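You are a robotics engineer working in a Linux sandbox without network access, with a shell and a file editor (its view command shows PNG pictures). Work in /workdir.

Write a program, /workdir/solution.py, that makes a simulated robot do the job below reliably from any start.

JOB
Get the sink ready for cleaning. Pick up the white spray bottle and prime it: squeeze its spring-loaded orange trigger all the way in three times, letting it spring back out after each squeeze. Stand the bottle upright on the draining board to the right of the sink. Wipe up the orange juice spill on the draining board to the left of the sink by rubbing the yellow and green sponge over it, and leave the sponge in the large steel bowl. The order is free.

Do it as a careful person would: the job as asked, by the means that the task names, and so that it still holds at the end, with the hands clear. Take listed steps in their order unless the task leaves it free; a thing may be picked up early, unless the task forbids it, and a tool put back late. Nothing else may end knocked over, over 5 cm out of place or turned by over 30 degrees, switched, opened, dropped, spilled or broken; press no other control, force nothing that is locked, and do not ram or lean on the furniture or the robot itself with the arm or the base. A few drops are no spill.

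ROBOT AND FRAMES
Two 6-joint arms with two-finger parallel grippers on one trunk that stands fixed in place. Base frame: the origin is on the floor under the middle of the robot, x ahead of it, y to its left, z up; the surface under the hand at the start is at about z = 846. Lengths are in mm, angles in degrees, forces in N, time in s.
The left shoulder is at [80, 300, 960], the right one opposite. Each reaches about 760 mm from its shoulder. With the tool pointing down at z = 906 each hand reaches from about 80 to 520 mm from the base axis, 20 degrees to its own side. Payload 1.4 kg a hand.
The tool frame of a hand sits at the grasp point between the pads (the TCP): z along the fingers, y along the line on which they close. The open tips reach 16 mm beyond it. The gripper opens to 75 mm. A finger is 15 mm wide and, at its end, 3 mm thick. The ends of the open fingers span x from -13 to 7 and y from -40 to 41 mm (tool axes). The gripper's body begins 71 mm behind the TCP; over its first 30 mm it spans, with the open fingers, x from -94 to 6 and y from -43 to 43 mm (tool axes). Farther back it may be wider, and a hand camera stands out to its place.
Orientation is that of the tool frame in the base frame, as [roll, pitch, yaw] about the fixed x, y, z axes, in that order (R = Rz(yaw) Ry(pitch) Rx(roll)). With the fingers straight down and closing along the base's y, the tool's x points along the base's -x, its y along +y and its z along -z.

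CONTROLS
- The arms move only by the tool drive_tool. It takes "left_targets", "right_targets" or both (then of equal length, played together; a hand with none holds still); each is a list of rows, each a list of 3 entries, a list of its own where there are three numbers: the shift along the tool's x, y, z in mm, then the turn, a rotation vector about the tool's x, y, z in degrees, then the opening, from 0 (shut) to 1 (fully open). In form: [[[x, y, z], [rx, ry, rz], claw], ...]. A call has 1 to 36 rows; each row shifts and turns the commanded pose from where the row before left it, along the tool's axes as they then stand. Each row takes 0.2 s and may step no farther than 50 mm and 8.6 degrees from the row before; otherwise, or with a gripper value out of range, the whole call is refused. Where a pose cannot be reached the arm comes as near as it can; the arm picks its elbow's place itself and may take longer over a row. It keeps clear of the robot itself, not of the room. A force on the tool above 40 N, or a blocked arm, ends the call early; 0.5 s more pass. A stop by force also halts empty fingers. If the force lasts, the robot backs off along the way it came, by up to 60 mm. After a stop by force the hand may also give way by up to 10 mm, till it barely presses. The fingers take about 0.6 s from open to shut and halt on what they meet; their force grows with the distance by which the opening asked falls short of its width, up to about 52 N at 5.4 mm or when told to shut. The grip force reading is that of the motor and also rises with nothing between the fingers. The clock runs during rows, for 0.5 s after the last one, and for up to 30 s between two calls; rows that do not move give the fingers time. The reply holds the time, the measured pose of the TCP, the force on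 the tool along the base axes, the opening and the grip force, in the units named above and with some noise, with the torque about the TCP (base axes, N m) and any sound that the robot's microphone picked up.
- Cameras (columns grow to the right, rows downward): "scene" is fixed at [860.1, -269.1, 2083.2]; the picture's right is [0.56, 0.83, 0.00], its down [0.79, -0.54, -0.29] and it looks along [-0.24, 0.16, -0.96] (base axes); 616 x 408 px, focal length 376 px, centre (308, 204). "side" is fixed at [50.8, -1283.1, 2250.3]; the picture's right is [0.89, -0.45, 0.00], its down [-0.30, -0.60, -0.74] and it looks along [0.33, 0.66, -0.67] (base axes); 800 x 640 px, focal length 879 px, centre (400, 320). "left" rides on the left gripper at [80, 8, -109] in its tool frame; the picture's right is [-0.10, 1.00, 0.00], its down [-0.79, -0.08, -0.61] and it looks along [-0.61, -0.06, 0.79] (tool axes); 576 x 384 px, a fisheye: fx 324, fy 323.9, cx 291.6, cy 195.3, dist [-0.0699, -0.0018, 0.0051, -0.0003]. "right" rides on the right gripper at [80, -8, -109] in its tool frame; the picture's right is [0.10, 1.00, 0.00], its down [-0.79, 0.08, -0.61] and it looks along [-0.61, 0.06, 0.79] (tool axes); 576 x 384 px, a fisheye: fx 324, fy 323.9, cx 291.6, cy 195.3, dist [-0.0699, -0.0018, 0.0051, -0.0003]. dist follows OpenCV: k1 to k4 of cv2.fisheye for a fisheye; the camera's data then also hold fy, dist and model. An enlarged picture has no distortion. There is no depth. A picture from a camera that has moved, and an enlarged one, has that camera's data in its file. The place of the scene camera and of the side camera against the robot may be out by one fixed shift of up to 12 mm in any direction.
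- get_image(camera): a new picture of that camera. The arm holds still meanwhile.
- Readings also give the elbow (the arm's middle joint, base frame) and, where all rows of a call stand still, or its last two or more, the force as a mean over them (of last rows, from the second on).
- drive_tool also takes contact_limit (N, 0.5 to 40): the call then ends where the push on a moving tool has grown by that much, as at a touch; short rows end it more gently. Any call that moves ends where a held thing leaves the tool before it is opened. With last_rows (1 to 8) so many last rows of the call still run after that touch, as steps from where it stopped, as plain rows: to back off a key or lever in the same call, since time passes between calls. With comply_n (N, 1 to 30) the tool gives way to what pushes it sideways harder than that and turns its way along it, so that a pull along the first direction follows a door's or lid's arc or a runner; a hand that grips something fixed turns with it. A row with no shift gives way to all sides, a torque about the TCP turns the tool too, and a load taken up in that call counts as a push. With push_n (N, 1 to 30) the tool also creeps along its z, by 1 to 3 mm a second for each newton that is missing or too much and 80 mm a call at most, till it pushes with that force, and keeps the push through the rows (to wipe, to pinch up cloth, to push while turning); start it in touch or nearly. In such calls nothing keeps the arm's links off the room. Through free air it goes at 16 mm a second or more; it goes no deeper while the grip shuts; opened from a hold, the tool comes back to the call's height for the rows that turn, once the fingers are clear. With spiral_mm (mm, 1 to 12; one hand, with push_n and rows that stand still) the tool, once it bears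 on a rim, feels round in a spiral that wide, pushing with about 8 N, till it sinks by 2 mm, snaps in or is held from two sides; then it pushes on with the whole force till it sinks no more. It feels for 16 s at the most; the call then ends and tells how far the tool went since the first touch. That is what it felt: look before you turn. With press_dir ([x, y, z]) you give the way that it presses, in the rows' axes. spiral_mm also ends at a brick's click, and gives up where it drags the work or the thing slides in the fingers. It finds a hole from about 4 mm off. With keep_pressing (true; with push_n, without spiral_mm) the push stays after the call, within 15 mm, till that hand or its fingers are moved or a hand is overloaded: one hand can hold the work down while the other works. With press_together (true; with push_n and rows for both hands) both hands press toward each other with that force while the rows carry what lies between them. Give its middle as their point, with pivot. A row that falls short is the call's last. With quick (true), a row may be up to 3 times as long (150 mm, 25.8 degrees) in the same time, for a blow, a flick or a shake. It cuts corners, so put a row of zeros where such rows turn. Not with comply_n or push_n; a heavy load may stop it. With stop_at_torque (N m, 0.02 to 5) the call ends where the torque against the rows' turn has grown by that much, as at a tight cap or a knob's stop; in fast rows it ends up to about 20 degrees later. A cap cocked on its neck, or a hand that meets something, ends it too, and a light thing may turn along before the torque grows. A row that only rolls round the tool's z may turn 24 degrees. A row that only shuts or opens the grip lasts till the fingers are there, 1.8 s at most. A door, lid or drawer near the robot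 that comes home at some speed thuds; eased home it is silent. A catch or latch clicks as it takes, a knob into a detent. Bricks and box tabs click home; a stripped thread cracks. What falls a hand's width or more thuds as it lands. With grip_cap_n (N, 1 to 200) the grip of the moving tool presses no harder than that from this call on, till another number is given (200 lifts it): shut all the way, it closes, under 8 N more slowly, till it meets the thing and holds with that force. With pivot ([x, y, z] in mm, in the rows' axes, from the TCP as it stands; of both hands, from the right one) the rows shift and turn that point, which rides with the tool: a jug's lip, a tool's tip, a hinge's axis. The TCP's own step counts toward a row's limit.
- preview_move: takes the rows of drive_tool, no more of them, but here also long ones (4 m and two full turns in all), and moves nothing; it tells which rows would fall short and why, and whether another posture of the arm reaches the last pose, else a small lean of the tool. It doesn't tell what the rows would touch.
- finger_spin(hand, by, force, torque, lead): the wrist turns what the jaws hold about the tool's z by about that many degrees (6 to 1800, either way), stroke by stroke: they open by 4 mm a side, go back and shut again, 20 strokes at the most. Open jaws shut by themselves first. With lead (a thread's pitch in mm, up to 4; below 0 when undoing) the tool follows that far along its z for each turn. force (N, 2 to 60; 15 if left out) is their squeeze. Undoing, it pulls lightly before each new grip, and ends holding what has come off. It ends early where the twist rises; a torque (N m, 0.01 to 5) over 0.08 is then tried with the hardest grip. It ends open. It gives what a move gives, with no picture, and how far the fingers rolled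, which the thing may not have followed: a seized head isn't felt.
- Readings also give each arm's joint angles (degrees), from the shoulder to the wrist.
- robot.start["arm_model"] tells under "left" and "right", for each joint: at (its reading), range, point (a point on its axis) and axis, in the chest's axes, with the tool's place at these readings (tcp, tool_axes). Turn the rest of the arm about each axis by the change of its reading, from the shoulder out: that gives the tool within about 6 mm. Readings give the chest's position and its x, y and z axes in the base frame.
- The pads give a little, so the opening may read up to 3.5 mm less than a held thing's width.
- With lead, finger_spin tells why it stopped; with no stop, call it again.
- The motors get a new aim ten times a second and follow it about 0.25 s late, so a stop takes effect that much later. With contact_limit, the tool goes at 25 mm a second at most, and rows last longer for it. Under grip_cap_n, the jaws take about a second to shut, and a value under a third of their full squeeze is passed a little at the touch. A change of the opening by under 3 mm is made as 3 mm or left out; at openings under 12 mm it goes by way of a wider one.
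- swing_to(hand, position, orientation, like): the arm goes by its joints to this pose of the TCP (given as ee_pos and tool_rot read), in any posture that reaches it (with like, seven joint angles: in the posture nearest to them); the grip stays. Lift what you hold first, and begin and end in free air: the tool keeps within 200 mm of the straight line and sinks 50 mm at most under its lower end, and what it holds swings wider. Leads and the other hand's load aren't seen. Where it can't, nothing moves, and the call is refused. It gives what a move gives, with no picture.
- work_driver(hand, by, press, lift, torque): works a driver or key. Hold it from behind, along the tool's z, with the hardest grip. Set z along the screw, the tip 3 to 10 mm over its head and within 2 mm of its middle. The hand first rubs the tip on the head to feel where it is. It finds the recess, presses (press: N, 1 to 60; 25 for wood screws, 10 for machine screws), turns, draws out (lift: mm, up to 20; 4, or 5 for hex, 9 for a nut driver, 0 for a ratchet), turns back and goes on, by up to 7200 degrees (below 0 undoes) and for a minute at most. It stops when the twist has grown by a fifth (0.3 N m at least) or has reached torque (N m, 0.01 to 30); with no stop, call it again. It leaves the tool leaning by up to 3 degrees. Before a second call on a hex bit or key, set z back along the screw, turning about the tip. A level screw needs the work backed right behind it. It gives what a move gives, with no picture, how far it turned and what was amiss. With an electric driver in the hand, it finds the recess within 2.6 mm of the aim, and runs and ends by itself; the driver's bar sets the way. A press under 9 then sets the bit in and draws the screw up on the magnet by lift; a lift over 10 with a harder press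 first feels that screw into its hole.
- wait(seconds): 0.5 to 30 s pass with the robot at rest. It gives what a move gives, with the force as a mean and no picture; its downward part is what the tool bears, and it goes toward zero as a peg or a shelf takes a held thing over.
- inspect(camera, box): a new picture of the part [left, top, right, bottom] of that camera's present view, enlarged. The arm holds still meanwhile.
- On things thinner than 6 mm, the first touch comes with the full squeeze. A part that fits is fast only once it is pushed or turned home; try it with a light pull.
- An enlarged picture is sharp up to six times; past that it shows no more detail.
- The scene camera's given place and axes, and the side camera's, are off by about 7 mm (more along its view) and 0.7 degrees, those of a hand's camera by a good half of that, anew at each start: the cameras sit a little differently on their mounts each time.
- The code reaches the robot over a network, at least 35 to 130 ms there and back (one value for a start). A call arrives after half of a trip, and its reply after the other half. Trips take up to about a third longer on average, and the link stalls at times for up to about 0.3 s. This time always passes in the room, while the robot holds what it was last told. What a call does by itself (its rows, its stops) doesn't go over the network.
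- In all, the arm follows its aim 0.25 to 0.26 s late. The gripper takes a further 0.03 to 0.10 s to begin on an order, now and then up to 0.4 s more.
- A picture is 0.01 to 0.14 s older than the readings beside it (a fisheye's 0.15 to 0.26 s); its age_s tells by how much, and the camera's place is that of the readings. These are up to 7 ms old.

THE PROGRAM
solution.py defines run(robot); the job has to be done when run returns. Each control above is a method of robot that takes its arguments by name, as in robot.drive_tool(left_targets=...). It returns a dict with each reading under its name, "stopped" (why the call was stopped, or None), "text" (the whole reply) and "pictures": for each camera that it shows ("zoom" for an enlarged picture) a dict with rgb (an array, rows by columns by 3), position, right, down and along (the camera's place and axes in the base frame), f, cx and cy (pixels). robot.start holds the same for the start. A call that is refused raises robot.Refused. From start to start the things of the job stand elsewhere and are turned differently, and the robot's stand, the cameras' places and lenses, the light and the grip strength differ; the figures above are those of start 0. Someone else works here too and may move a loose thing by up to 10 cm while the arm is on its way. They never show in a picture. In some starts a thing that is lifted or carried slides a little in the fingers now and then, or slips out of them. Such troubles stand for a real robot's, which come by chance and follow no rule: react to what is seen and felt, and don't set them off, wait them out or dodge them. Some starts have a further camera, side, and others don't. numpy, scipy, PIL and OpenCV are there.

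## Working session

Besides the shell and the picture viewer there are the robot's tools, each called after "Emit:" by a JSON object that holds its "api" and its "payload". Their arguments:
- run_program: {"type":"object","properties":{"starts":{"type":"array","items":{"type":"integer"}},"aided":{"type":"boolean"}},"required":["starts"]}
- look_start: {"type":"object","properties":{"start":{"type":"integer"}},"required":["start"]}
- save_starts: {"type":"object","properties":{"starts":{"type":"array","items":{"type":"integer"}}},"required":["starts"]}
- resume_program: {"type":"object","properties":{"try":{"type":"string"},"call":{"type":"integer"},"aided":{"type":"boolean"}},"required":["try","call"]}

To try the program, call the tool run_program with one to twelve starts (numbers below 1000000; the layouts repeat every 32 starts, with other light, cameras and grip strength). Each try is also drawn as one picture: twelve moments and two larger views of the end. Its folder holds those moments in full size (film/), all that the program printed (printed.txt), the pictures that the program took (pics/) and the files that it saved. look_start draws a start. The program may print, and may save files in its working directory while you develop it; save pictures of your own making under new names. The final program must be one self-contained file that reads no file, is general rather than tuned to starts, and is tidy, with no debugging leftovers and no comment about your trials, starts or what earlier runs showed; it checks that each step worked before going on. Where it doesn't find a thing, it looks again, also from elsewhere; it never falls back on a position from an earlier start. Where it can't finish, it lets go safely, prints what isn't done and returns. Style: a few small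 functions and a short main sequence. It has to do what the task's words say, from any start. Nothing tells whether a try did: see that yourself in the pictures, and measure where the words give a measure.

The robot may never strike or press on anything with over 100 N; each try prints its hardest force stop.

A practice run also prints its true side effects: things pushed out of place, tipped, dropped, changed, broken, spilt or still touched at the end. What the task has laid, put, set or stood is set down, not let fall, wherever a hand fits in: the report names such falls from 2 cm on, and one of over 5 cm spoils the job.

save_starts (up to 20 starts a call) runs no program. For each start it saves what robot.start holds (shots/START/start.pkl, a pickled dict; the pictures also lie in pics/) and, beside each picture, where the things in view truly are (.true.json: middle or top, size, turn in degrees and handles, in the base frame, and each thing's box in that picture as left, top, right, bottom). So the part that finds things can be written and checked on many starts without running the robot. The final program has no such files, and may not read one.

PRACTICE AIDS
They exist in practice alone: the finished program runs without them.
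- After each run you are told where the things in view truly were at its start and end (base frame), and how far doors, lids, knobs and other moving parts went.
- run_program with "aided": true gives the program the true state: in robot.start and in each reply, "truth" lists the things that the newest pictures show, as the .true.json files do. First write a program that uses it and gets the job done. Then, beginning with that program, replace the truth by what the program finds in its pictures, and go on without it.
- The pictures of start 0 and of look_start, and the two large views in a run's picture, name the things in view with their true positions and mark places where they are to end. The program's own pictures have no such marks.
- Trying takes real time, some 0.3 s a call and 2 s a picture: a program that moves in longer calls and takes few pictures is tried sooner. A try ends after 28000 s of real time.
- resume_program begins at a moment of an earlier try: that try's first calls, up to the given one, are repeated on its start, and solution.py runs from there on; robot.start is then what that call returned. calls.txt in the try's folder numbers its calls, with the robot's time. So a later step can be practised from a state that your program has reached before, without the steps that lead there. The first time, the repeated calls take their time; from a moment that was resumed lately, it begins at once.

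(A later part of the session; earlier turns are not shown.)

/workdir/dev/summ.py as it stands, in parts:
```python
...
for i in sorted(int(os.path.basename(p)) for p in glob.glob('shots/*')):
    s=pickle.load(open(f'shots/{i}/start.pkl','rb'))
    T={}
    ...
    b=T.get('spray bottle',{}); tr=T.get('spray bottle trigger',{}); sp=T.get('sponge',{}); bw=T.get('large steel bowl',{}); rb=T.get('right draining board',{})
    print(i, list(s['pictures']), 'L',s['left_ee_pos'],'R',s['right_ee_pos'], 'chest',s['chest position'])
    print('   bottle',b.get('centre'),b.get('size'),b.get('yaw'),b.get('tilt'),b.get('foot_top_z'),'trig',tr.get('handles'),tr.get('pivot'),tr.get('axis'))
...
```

```bash
cd /workdir; cat > dev/mont.py <<'E'
import pickle, sys, numpy as np, cv2
def mont(ims, cols, path, labels=None):
    h=max(i.shape[0] for i in ims); w=max(i.shape[1] for i in ims)
    rows=(len(ims)+cols-1)//cols
    M=np.zeros((rows*h,cols*w,3),np.uint8)
    for k,i in enumerate(ims):
        i=np.ascontiguousarray(i).copy()
        if labels: cv2.putText(i,str(labels[k]),(5,20),0,0.7,(255,0,0),2)
        M[k//cols*h:k//cols*h+i.shape[0],k%cols*w:k%cols*w+i.shape[1]]=i
    cv2.imwrite(path,M[...,::-1])
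if __name__=='__main__':
    cam=sys.argv[1]; ids=eval(sys.argv[2])
    mont([pickle.load(open(f'shots/{i}/start.pkl','rb'))['pictures'][cam]['rgb'] for i in ids],3,sys.argv[3],list(ids))
E
python3 dev/mont.py scene "range(1,13)" dev/m1.png;python3 dev/mont.py left "range(1,13)" dev/m2.png
```

```text
(no output)
```

View /workdir/dev/m1.png

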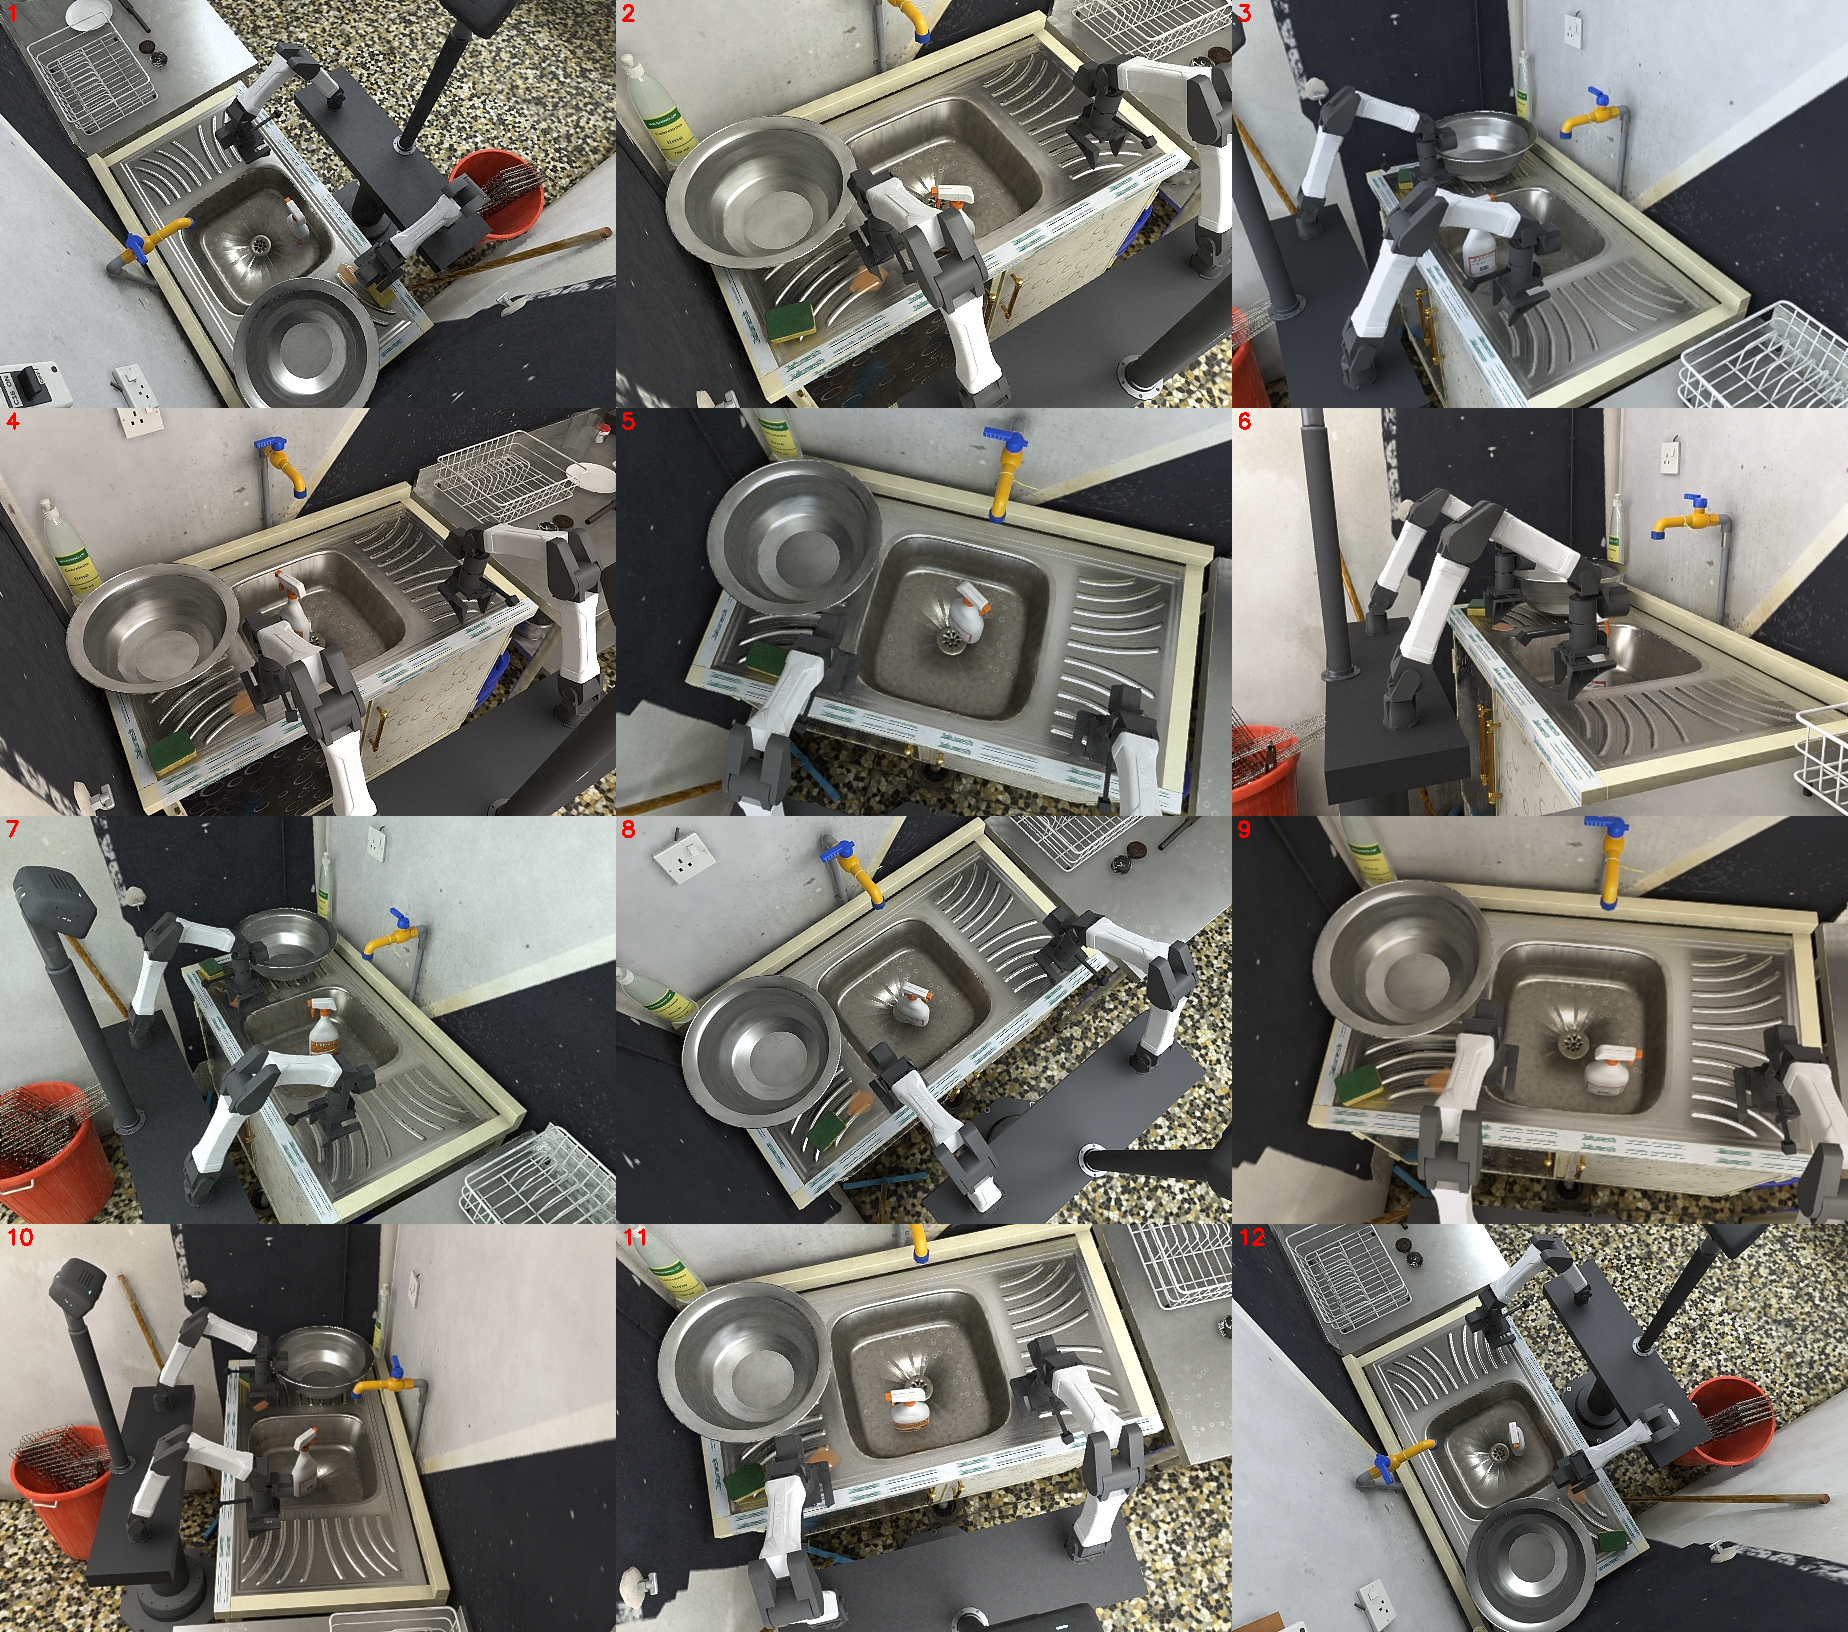

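View /workdir/dev/m2.png

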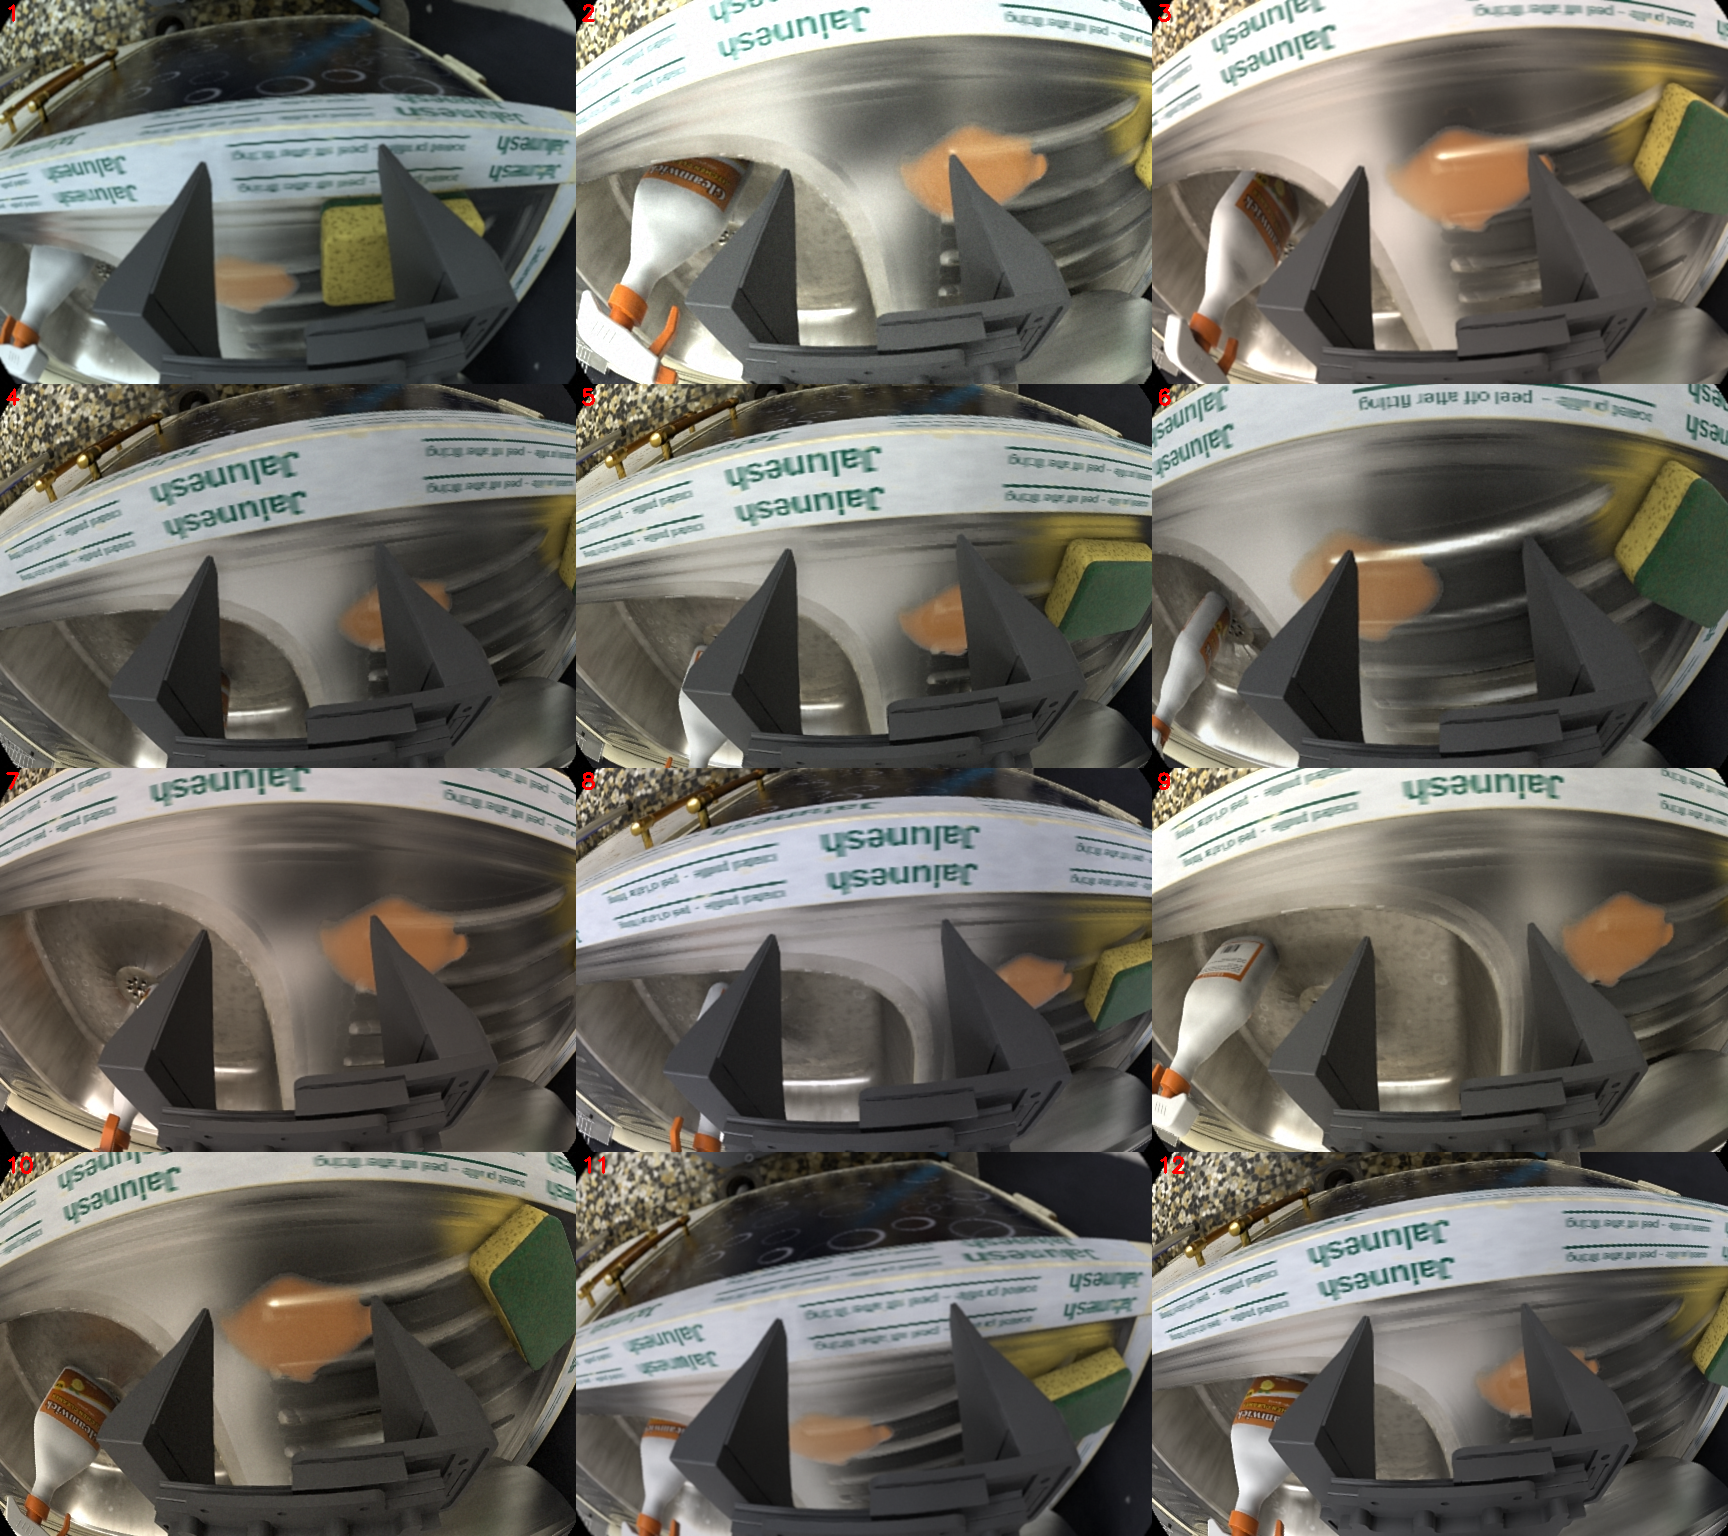

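```bash
cd /workdir; cat > dev/kin.py <<'E'
import numpy as np, pickle
from scipy.spatial.transform import Rotation as Rot
from scipy.optimize import least_squares
S0=pickle.load(open('/workdir/shots/0/start.pkl','rb'))
def aim(az,pitch,roll=0):
    "tool pointing toward azimuth az, pitched down by pitch"
    base=np.array([[0,0,1.],[0,1,0],[-1,0,0]])  # x down, y left, z ahead
    return Rot.from_euler('ZYX',[az,pitch,roll],degrees=True).as_matrix()@base
class Arm:
    def __init__(s,side,start=S0):
        m=start['arm_model'][side]; s.m=m
        s.idx=[0,1,3,4,5,6]
        s.at=np.array(m['at'])[s.idx]; s.rng=np.array(m['range'])[s.idx]
        c=np.array(start['chest position'])
        s.pt=np.array(m['point'])[s.idx]+c; s.ax=np.array(m['axis'])[s.idx]
        s.tcp=np.array(m['tcp'])+c; s.R=np.array(m['tool_axes']).T
    def fk(s,q,full=False):
        R=np.eye(3); t=np.zeros(3); P=[]
        for a,p,d in zip(s.ax,s.pt,np.radians(q-s.at)):
            P.append(R@p+t)
            r=Rot.from_rotvec(a*d).as_matrix()
            t=t+R@(p-r@p); R=R@r
        return (R@s.tcp+t,R@s.R,np.array(P)) if full else (R@s.tcp+t,R@s.R)
    def ik(s,p,R,q0=None):
        def f(q):
            a,b=s.fk(q); return np.r_[a-p,200*Rot.from_matrix(b@R.T).as_rotvec()]
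        q0=s.at if q0 is None else q0
        r=least_squares(f,np.clip(q0,s.rng[:,0]+.1,s.rng[:,1]-.1),bounds=(s.rng[:,0],s.rng[:,1]),max_nfev=60)
        return r.x,np.linalg.norm(r.fun)
if __name__=='__main__':
    A=Arm('right'); np.set_printoptions(precision=0,suppress=True,linewidth=150)
    print(aim(0,90))
    for z in (870,900,1000,1100):
      for pitch in (0,15,30,45,60,75,90):
        ok=[r for r in range(150,820,10) if A.ik(np.array([60+r,-300,z]),aim(0,pitch))[1]<2]
        print(z,pitch,ok[:1],ok[-1:], A.ik(np.array([60+ok[-1],-300,z]),aim(0,pitch))[0] if ok else '')
E
time python3 dev/kin.py
```

```text
[[-1.  0.  0.]
 [ 0.  1.  0.]
 [-0.  0. -1.]]
870 0 [500] [770] [  0.  88.  29. -27.  90.   0.]
870 15 [330] [750] [ 0. 79. 33. -7. 90.  0.]
870 30 [260] [720] [ 0. 83. 14. 23. 90.  0.]
870 45 [150] [660] [ 0. 71. 27. 37. 90.  0.]
870 60 [150] [600] [ 0. 74. 14. 62. 90.  0.]
870 75 [150] [530] [ 0. 67. 26. 73. 90.  0.]
870 90 [150] [470] [ 0. 68. 23. 88. 90.  0.]
900 0 [460] [770] [  0.  83.  32. -25.  90.   0.]
900 15 [310] [750] [ 0. 77. 30. -2. 90.  0.]
900 30 [180] [710] [ 0. 73. 26. 21. 90.  0.]
900 45 [150] [650] [ 0. 66. 31. 39. 90.  0.]
900 60 [150] [590] [ 0. 71. 14. 65. 90.  0.]
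900 75 [150] [520] [ 0. 64. 25. 77. 90.  0.]
900 90 [150] [450] [ 0. 58. 36. 86. 90.  0.]
1000 0 [240] [770] [ 0. 81. 14. -4. 90.  0.]
1000 15 [150] [730] [ 0. 65. 32.  9. 90.  0.]
1000 30 [150] [680] [ 0. 61. 26. 33. 90.  0.]
1000 45 [150] [610] [ 0. 54. 30. 51. 90.  0.]
1000 60 [150] [540] [ 0. 53. 24. 73. 90.  0.]
1000 75 [150] [470] [ 0. 50. 26. 88. 90.  0.]
1000 90 [150] [360] [ 0. 31. 61. 88. 90.  0.]
1100 0 [180] [740] [ 0. 63. 26.  1. 90.  0.]
1100 15 [150] [690] [ 0. 54. 30. 22. 90.  0.]
1100 30 [150] [630] [ 0. 55. 14. 51. 90.  0.]
1100 45 [150] [550] [ 0. 49. 14. 72. 90.  0.]
1100 60 [150] [460] [ 0. 40. 23. 88. 90.  0.]
1100 75 [] [] 
1100 90 [] [] 
real	1m11.348s
user	1m10.832s
sys	0m0.336s
```

```bash
cd /workdir; cat > dev/lib0.py <<'E'
import pickle
import numpy as np, cv2
from scipy.spatial.transform import Rotation as Rot
np.set_printoptions(precision=1,suppress=True,linewidth=170)
def aim(az,pitch,roll=0):
    base=np.array([[0,0,1.],[0,1,0],[-1,0,0]])
    return Rot.from_euler('ZYX',[az,pitch,roll],degrees=True).as_matrix()@base
class Hand:
    def __init__(s,robot,side):
        s.robot=robot; s.side=side; s.claw=1.0; s.read(robot.start)
    def read(s,r):
        s.r=r; s.p=np.array(r[s.side+'_ee_pos'],float); s.R=Rot.from_euler('xyz',r[s.side+'_tool_rot'],degrees=True).as_matrix()
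        s.f=np.array(r[s.side+'_ft_force']); s.w=r[s.side+'_gripper_width']; s.g=r[s.side+'_gripper_force']
        return r
    def rows(s,way,step=35,turn=7):
        p,R=s.p,s.R; rows=[]
        for q,Q in way:
            q=np.array(q,float); Q=R if Q is None else Q
            rv=Rot.from_matrix(R.T@Q).as_rotvec(degrees=True)
            n=max(1,int(np.ceil(max(np.linalg.norm(q-p)/step,np.linalg.norm(rv)/turn))))
            d=(q-p)/n
            for k in range(n):
                rows.append([(R.T@d).tolist(),(rv/n).tolist(),s.claw]); R=R@Rot.from_rotvec(rv/n,degrees=True).as_matrix()
            p=q
        return rows
    def drive(s,rows,**k):
        for i in range(0,len(rows),36):
            r=s.read(s.robot.drive_tool(**{s.side+'_targets':rows[i:i+36]},**k))
            if r['stopped']: print('STOP',s.side,r['stopped']); break
        return r
    def move(s,p,R=None,step=35,**k):
        R=s.R if R is None else R
        r=s.drive(s.rows([(p,R)],step),**k)
        print(s.side,'t',r['time'],'at',s.p,'err',s.p-p,'ang',Rot.from_matrix(s.R@R.T).as_rotvec(degrees=True),'f',s.f,'q',np.array(r[s.side+'_joint angles']))
        return r
    def grip(s,c,n=1,**k):
        s.claw=c; r=s.drive([[[0,0,0],[0,0,0],c]]*n,**k); print(s.side,'grip',c,s.w,s.g,'f',s.f,s.p); return r
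LOG=[]
def snap(robot,cam,tag,box=None):
    r=robot.get_image(camera=cam) if box is None else robot.inspect(camera=cam,box=box)
    LOG.append((tag,r)); pickle.dump(LOG,open('log.pkl','wb'))
    return r
E
cat > dev/e1.py <<'E'
def run(robot):
    L=Hand(robot,'left'); R=Hand(robot,'right')
    T={t['name']:t for t in robot.start['truth']} if isinstance(robot.start['truth'],list) else robot.start['truth']
    print(T)
    b=np.array(T['spray bottle']['centre'])
    r=R.drive([[[0,0,0],[0,0,0],1]]*2); print(r['text']); print(list(r), list(r['pictures']))
    r=R.drive([[[0,0,0],[0,0,0],1]]*2); print(R.p)
    L.move(L.p+[-70,0,30]); L.move([330,300,1020],aim(0,60))
    snap(robot,'left','L0')
    R.move(R.p+[-20,0,60]); R.move([350,-250,1020],aim(10,50))
    snap(robot,'right','R0')
    for az,pitch,d,z in ((35,40,200,1000),(10,30,130,930),(0,25,90,910),(45,25,110,910),(70,25,130,930),(30,70,60,1020)):
        u=np.array([np.cos(np.radians(az)),np.sin(np.radians(az)),0])
        p=b-u*d; p[2]=z
        R.move(p,aim(az,pitch))
        r=snap(robot,'right','R%d'%az)
        bx=[t for t in r['truth'] if t['name']=='spray bottle']
        print(bx)
    snap(robot,'side','side',[250,280,420,450])
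    snap(robot,'left','L')
E
cat dev/lib0.py dev/e1.py > solution.py
```

```text
(no output)
```

Emit:
{"api": "run_program", "payload": {"starts": [0], "aided": true}}

```text
start 0: the program ran to its end; ended at 18 s after 22 calls; force stops 0; side effects: sponge was laid on the spill, not wiped over it; picture: runs/003_start0/film.png
truly, at the start (base frame, mm): spray bottle middle [551.0, 31.0, 832.0], turned 82.0 degrees; spray bottle trigger middle [545.0, -6.0, 922.0], turned to -0.0 degrees (shut 0.0, open 20.0); right draining board top [655.0, -385.0, 846.0], turned -90.0 degrees; sponge middle [442.0, 448.0, 864.0]; large steel bowl middle [725.0, 421.0, 919.0], turned -90.0 degrees; black cupboard door middle [371.0, 281.0, 473.0], turned to 0.0 degrees (shut 0.0, open 92.0); white cupboard door middle [371.0, -261.0, 473.0], turned to 0.0 degrees (shut 0.0, open 110.0); stop cock middle [253.0, 602.0, 1160.0], turned to 90.0 degrees (shut 0.0, open 90.0)
truly, at the end (base frame, mm): spray bottle middle [551.0, 31.0, 832.0], turned 82.0 degrees; spray bottle trigger middle [545.0, -6.0, 922.0], turned to -0.0 degrees (shut 0.0, open 20.0); right draining board top [655.0, -385.0, 846.0], turned -90.0 degrees; sponge middle [442.0, 448.0, 864.0]; large steel bowl middle [725.0, 421.0, 919.0], turned -90.0 degrees; stop cock middle [253.0, 602.0, 1160.0], turned to 90.0 degrees (shut 0.0, open 90.0)
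truly, parts that move: spray bottle trigger turns from 0 (shut) to 20 (open) degrees: -0 at the start, -0 to -0 on the way, -0 at the end; black cupboard door turns from 0 (shut) to 92 (open) degrees: 0 at the start, 0 to 0 on the way, 0 at the end; white cupboard door turns from 0 (shut) to 110 (open) degrees: 0 at the start, 0 to 0 on the way, 0 at the end; stop cock turns from 0 (shut) to 90 (open) degrees: 90 at the start, 90 to 90 on the way, 90 at the end
t_ft_torque', 'right_gripper_width', 'right_gripper_force', 'right_joint angles', 'right_elbow', "right joints allow a turn about the tool's z of", 'chest position', 'chest axes', 'truth', 'pictures'] []
[ 398.1 -301.3  884.5]
left t 3.2 at [329.4 304.3 915. ] err [ 2.   1.7 -1. ] ang [-0.   0.   0.2] f [ 6.2 -0.8  0.1] q [ -0.7  10.6   0.  107.9  61.3  90.2  -0.5]
left t 4.8 at [ 326.5  299.1 1022.2] err [-3.5 -0.9  2.2] ang [ 0.1  0.3 -0.2] f [ 2.5 -0.2  2.7] q [  0.2 -18.3   0.  112.4  56.2  90.1   0.1]
right t 5.8 at [ 374.8 -300.4  939.8] err [-3.3  0.9 -4.7] ang [-0.   0.8  0. ] f [ 0.3 -0.2 -1.2] q [-0.2 20.1  0.  90.1 70.3 89.5 -0.3]
right t 7.5 at [ 350.6 -249.6 1023.1] err [0.6 0.4 3.1] ang [ 0.  -0.2 -0.1] f [ 0.6 -2.1  0.9] q [  9.8 -21.6   0.  118.7  42.7  89.9  -0.1]
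right t 9.2 at [386.8 -89.5 996.3] err [-0.4 -5.8 -3.7] ang [-0.5 -0.  -0.5] f [-4.4 -3.7 -2.8] q [ 32.4  -7.8   0.  119.8  18.3  88.8  -1.7]
[{'name': 'spray bottle', 'centre': [551.0, 31.0, 832.0], 'size': [111.0, 58.0, 270.0], 'yaw': 82.0, 'tilt': 0, 'foot_top_z': [697.0, 967.0]}]
right t 10.6 at [420.8   8.2 936.5] err [-2.2 -0.2  6.5] ang [-0.  -0.1  0.6] f [-2.  -4.7  0.4] q [ 49.8  15.1   0.  115.3  -3.8 123.2  22.1]
[{'name': 'spray bottle', 'centre': [551.0, 31.0, 832.0], 'size': [111.0, 58.0, 270.0], 'yaw': 82.0, 'tilt': 0, 'foot_top_z': [697.0, 967.0]}]
right t 11.6 at [462.6  30.6 910.5] err [ 1.6 -0.4  0.5] ang [0.1 0.1 0.3] f [-5.7 -6.6  1.6] q [ 50.6  29.1   0.  104.6  -7.5 134.1  27.1]
[{'name': 'spray bottle', 'centre': [551.0, 31.0, 832.0], 'size': [111.0, 58.0, 270.0], 'yaw': 82.0, 'tilt': 0, 'foot_top_z': [697.0, 967.0]}]
right t 13.7 at [476.6 -38.7 905.8] err [ 3.4  8.1 -4.2] ang [ 0.6 -0.7 -0.4] f [ 5.1  4.3 -1.9] q [ 27.5  18.6   0.  125.9 -29.5  74.6  -7.2]
[{'name': 'spray bottle', 'centre': [551.0, 31.0, 832.0], 'size': [111.0, 58.0, 270.0], 'yaw': 82.0, 'tilt': 0, 'foot_top_z': [697.0, 967.0]}]
right t 15.3 at [503.7 -92.8 934.4] err [-2.8 -1.6  4.4] ang [-0.4  0.1 -0.3] f [1.  0.4 0.7] q [ 11.9  23.1   0.  106.1   2.5  40.3 -34.3]
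[{'name': 'spray bottle', 'centre': [551.0, 31.0, 832.0], 'size': [111.0, 58.0, 270.0], 'yaw': 82.0, 'tilt': 0, 'foot_top_z': [697.0, 967.0]}]
right t 17.7 at [ 500.6  -16.2 1006.2] err [  1.6 -17.2 -13.8] ang [ 6.3 -4.9  6.9] f [-5.3 -3.5 -2.3] q [31.6 54.   0.  20.2 78.6 85.2 -3.6]
[{'name': 'spray bottle', 'centre': [551.0, 31.0, 832.0], 'size': [111.0, 58.0, 270.0], 'yaw': 82.0, 'tilt': 0, 'foot_top_z': [697.0, 967.0]}]
```

```bash
cd /workdir; ls runs/003_start0 runs/003_start0/pics; head -c 3500 runs/003_start0/printed.txt | tail -c 1500; cat runs/003_start0/calls.txt | cut -c1-200 | head; cat > dev/logm.py <<'E'
import sys,pickle; sys.path.insert(0,'/workdir/dev')
from mont import mont
L=pickle.load(open(sys.argv[1]+'/log.pkl','rb'))
if len(sys.argv)>2: L=[L[i] for i in eval(sys.argv[2])]
import cv2
ims=[list(r['pictures'].values())[0]['rgb'] for t,r in L]
ims=[cv2.resize(i,None,fx=min(576/i.shape[1],384/i.shape[0]),fy=min(576/i.shape[1],384/i.shape[0]),interpolation=cv2.INTER_AREA) for i in ims]
mont(ims,int(sys.argv[3]) if len(sys.argv)>3 else 3,'/workdir/dev/m.png',[t for t,r in L])
E
python3 dev/logm.py runs/003_start0
```

```text
runs/003_start0:
calls.txt
film
film.png
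log.pkl
pics
printed.txt
solution.py

runs/003_start0/pics:
000_left.json
000_left.png
000_right.json
000_right.png
000_scene.json
000_scene.png
000_side.json
000_side.png
005_left.json
005_left.png
009_right.json
009_right.png
011_right.json
011_right.png
013_right.json
013_right.png
016_right.json
016_right.png
018_right.json
018_right.png
020_right.json
020_right.png
023_right.json
023_right.png
024_zoom.json
024_zoom.png
025_left.json
025_left.png
_force: [-1.1, -0.6, 0.2]
right_mean force: [0.16, -0.19, 0.05]
right_ft_torque: [-0.01, 0.03, 0.01]
right_gripper_width: 75.0
right_gripper_force: 0.1
right_joint angles: [-0.4, 26.8, 0.0, 93.2, 59.8, 89.5, -0.3]
right_elbow: [199.0, -301.2, 1195.8]
right joints allow a turn about the tool's z of: [120.0, -120.0]
chest position: [0.3, -0.0, 959.9]
chest axes: [[1.0, 0.0, 0.0], [0.0, 1.0, 0.0], [0.0, 0.0, 1.0]]
['stopped', 'text', 'time', 'left_ee_pos', 'left_tool_rot', 'left_ft_force', 'left_mean force', 'left_ft_torque', 'left_gripper_width', 'left_gripper_force', 'left_joint angles', 'left_elbow', 'right_ee_pos', 'right_tool_rot', 'right_ft_force', 'right_mean force', 'right_ft_torque', 'right_gripper_width', 'right_gripper_force', 'right_joint angles', 'right_elbow', "right joints allow a turn about the tool's z of", 'chest position', 'chest axes', 'truth', 'pictures'] []
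[ 398.1 -301.3  884.5]
left t 3.2 at [329.4 304.3 915. ] err [ 2.   1.7 -1. ] ang [-0.   0.   0.2] f [ 6.2 -0.8  0.1] q [ -0.7  10.6   0.  107.9  61.3  90.2  -0.5]
left t 4.8 at [ 326.5  299.1 1022.2] err [-3.5 -0.9  2.2] ang [ 0.1  0.3 -0.2] f [ 2.5 -0.2  2.7] q [  0.2 -18.3   0.  112.4  56.2  90.1   0.1]
right t 5.8 at [ 374.8 -300.4  939.8] err [-3.3  0.9 -4.7] ang [-0.   0.8  0. ] f [ 0.3 -0.2 -1.2] q [-0.2 20.1  0.  90.1 70.3 89.5 -0.3]
right t 7.5 at [ 350.6 -249.6 1023.1] err [0.6 0.4 3.1] ang [ 0.  -0.2 -0.1] f [ 0.6 -2.1  0.9] q [  9.8 -21.6   0.  118.7  42.7  89.9  -0.1]
right t 9.2 at [386.8 -1 1.1 s drive_tool
2 2.0 s drive_tool
3 3.2 s drive_tool
4 4.8 s drive_tool
5 4.8 s get_image
6 5.8 s drive_tool
7 7.5 s drive_tool
8 7.6 s get_image
9 9.2 s drive_tool
10 9.2 s get_image
```

View /workdir/dev/m.png

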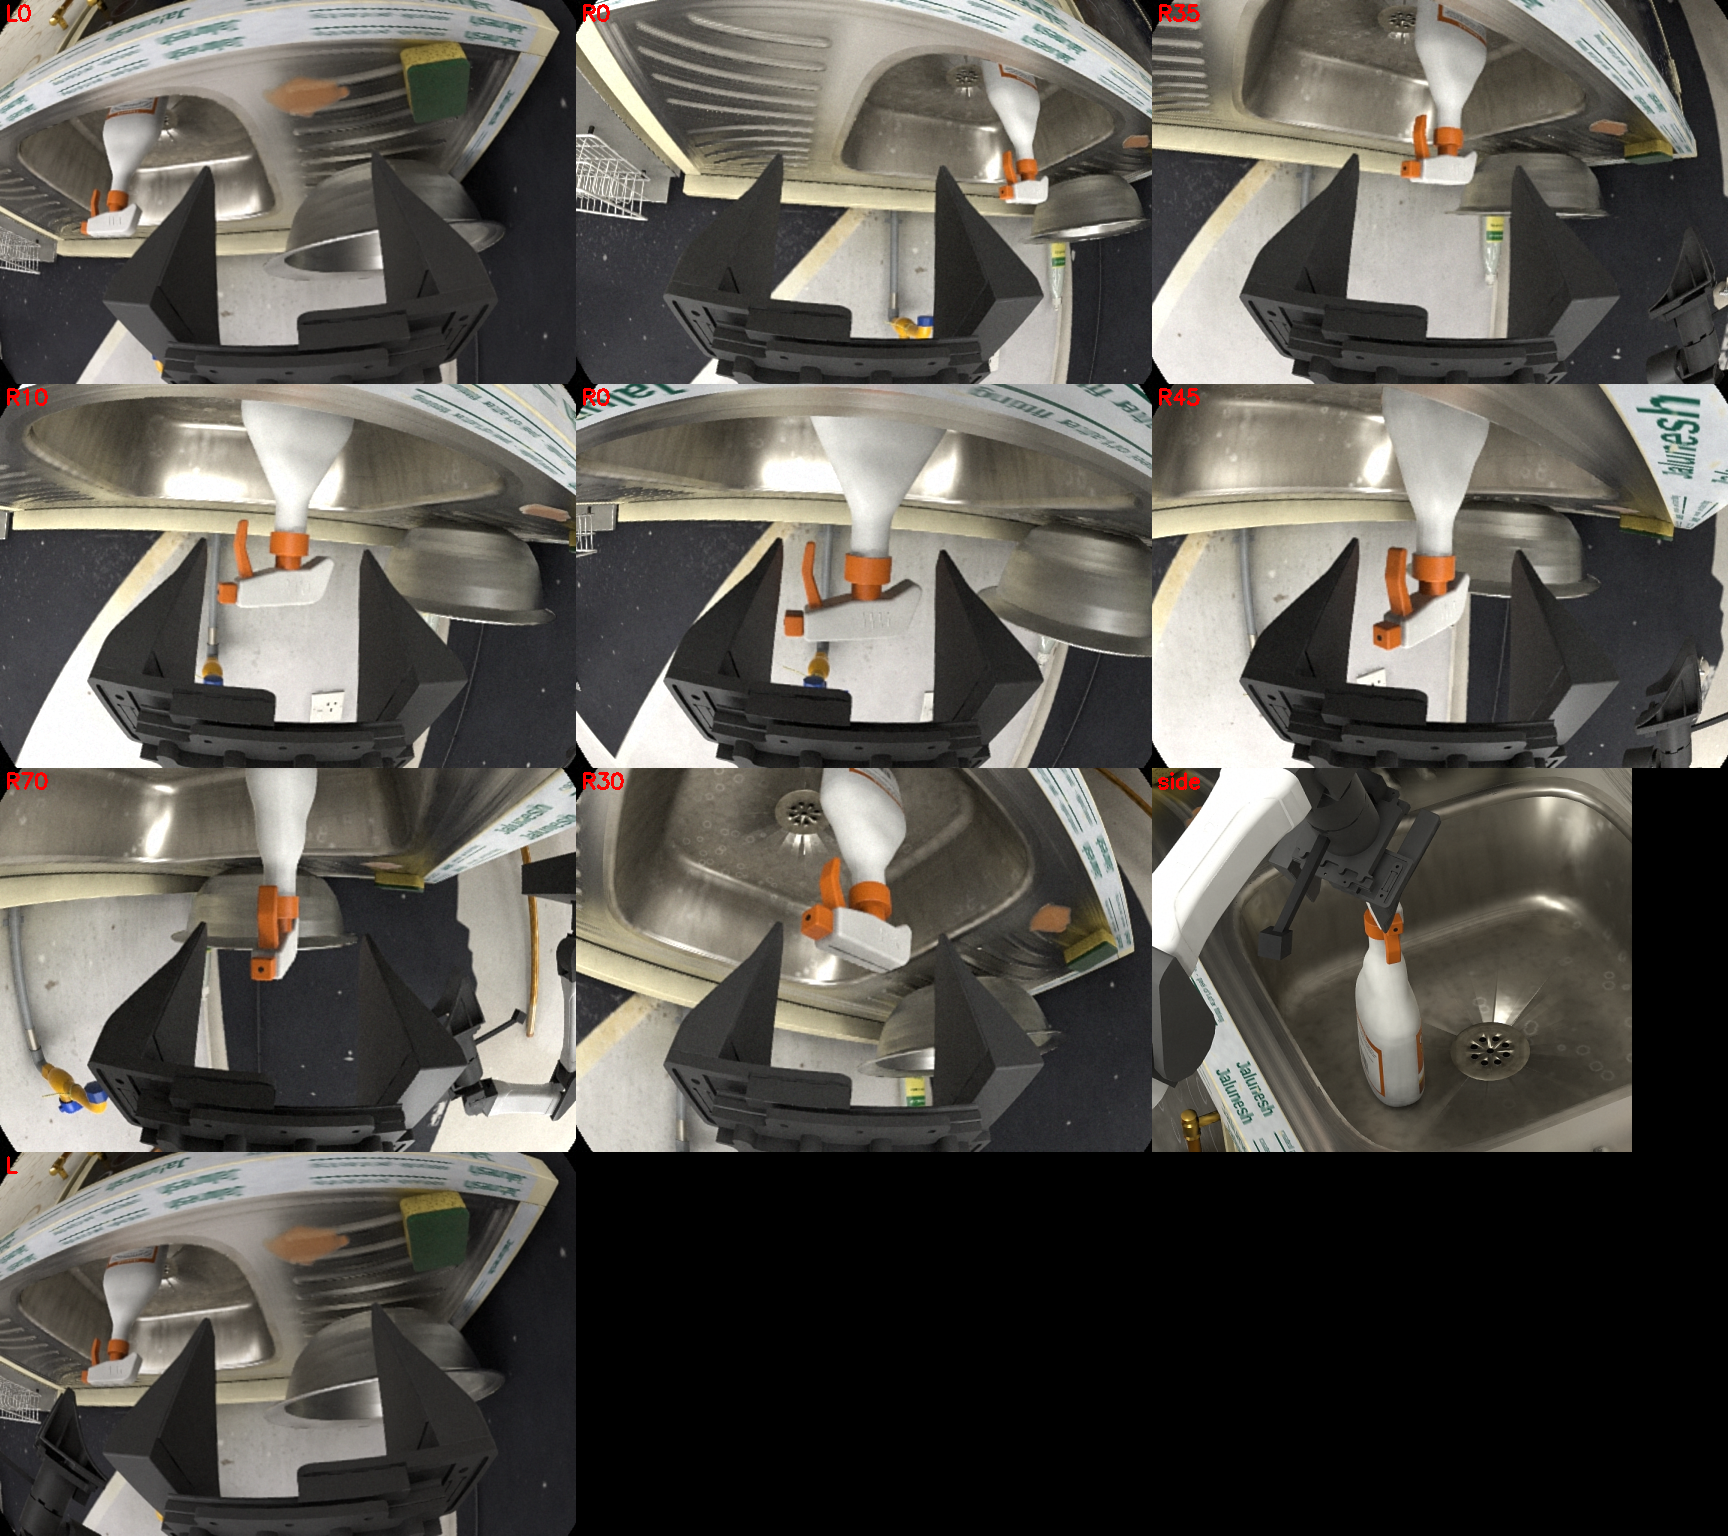

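```bash
cd /workdir; cat > dev/cam.py <<'E'
import numpy as np, cv2
def project(pic,P):
    P=np.asarray(P,float)-pic['position']
    x,y,z=P@pic['right'],P@pic['down'],P@pic['along']
    if 'dist' in pic and pic.get('model')=='fisheye':
        r=np.hypot(x,y)+1e-9; t=np.arctan2(r,z); k=pic['dist']
        s=t*(1+k[0]*t**2+k[1]*t**4+k[2]*t**6+k[3]*t**8)/r
    else: s=1/z
    return np.stack([pic['cx']+pic['f']*x*s,pic['cy']+pic.get('fy',pic['f'])*y*s],-1)
def rays(pic,uv):
    uv=np.asarray(uv,float)
    x=(uv[...,0]-pic['cx'])/pic['f']; y=(uv[...,1]-pic['cy'])/pic.get('fy',pic['f'])
    r=np.hypot(x,y)+1e-9
    if pic.get('model')=='fisheye':
        k=pic['dist']; t=r.copy()
        for _ in range(8): t=r/(1+k[0]*t**2+k[1]*t**4+k[2]*t**6+k[3]*t**8)
    else: t=np.arctan(r)
    s=np.sin(t)/r
    return (x*s)[...,None]*pic['right']+(y*s)[...,None]*pic['down']+np.cos(t)[...,None]*pic['along']
def plane(pic,o,u,v,ur,vr,res):
    U,V=np.meshgrid(np.arange(*ur,res*np.sign(ur[1]-ur[0])),np.arange(*vr,res*np.sign(vr[1]-vr[0])))
    uv=project(pic,np.array(o)+U[...,None]*np.array(u)+V[...,None]*np.array(v)).astype(np.float32)
    return cv2.remap(pic['rgb'],uv[...,0],uv[...,1],cv2.INTER_CUBIC)
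def grid(im,ur,vr,res,step=10):
    im=im.copy(); ov=im.copy()
    for a in range(int(np.ceil(min(ur)/step)*step),int(max(ur)),step):
        x=int(abs(a-ur[0])/res); cv2.line(ov,(x,0),(x,im.shape[0]),(0,255,255),1)
        if a%(2*step)==0: cv2.putText(im,str(a),(x,12),0,.4,(255,0,0),1); cv2.putText(ov,str(a),(x,12),0,.4,(255,0,0),1)
    for a in range(int(np.ceil(min(vr)/step)*step),int(max(vr)),step):
        y=int(abs(a-vr[0])/res); cv2.line(ov,(0,y),(im.shape[1],y),(0,255,255),1)
        if a%(2*step)==0: cv2.putText(im,str(a),(0,y),0,.4,(255,0,0),1); cv2.putText(ov,str(a),(0,y),0,.4,(255,0,0),1)
    return cv2.addWeighted(im,.7,ov,.3,0)
E
cat > dev/t.py <<'E'
import pickle,sys; sys.path.insert(0,'dev')
from cam import *; from mont import mont
L=pickle.load(open('runs/003_start0/log.pkl','rb'))
a=np.radians(82-180); u=np.array([np.cos(a),np.sin(a),0]); v=np.array([-u[1],u[0],0])
ims=[]
for i,d in ((4,u),(3,u),(6,v)):
    pic=L[i][1]['pictures']['right']
    ur,vr=(-70,80),(1000,800)
    ims.append(grid(plane(pic,[551,31,0],d,[0,0,1],ur,vr,.25),ur,vr,.25))
mont(ims,3,'dev/m.png')
E
python3 dev/t.py
```

```text
(no output)
```

View /workdir/dev/m.png

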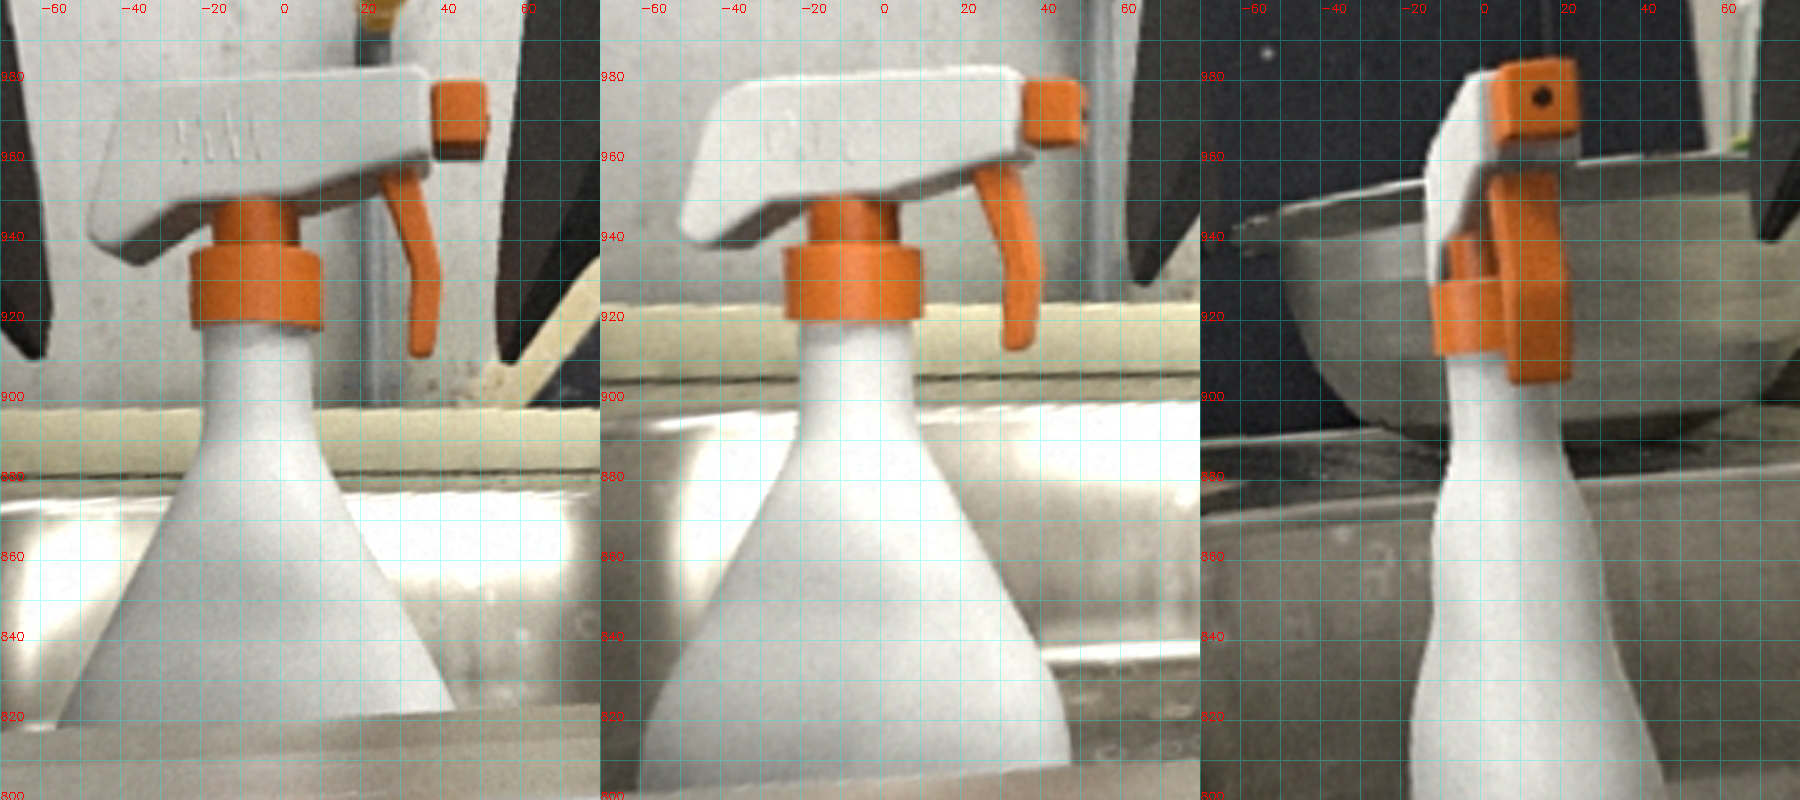

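```bash
cd /workdir; cat > dev/e2.py <<'E'
def run(robot):
    L=Hand(robot,'left'); R=Hand(robot,'right')
    L.move(L.p+[-70,0,30]); L.move([330,300,1020],aim(0,60))
    side=robot.start['pictures']['side']
    p=np.array([540,100,1120.])
    d=p-side['position']; d/=np.linalg.norm(d)
    z=np.cross(d,[0,0,1]); z/=np.linalg.norm(z)
    for tag,Rm in (('y',np.array([np.cross(d,z),d,z]).T),('x',np.array([d,np.cross(z,d),z]).T)):
        L.move(p,Rm); L.move(p,Rm)
        u,v=project(side,p-z*70)
        for c in (1,0.37):
            L.grip(c)
            snap(robot,'side',tag+str(c),[int(u-75),int(v-65),int(u+75),int(v+65)])
        L.grip(1)
    L.move([330,300,1020],aim(0,60))
    u,v=project(side,[725,421,919])
    snap(robot,'side','bowl',[int(u-110),int(v-90),int(u+110),int(v+90)])
    R.move(R.p+[-20,0,60]); R.move([450,-150,1000],aim(60,35))
    snap(robot,'right','bowl')
    snap(robot,'right','bowl',[200,80,400,260])
    snap(robot,'scene','scene')
E
cat dev/lib0.py dev/cam.py dev/e2.py > solution.py
```

```text
(no output)
```

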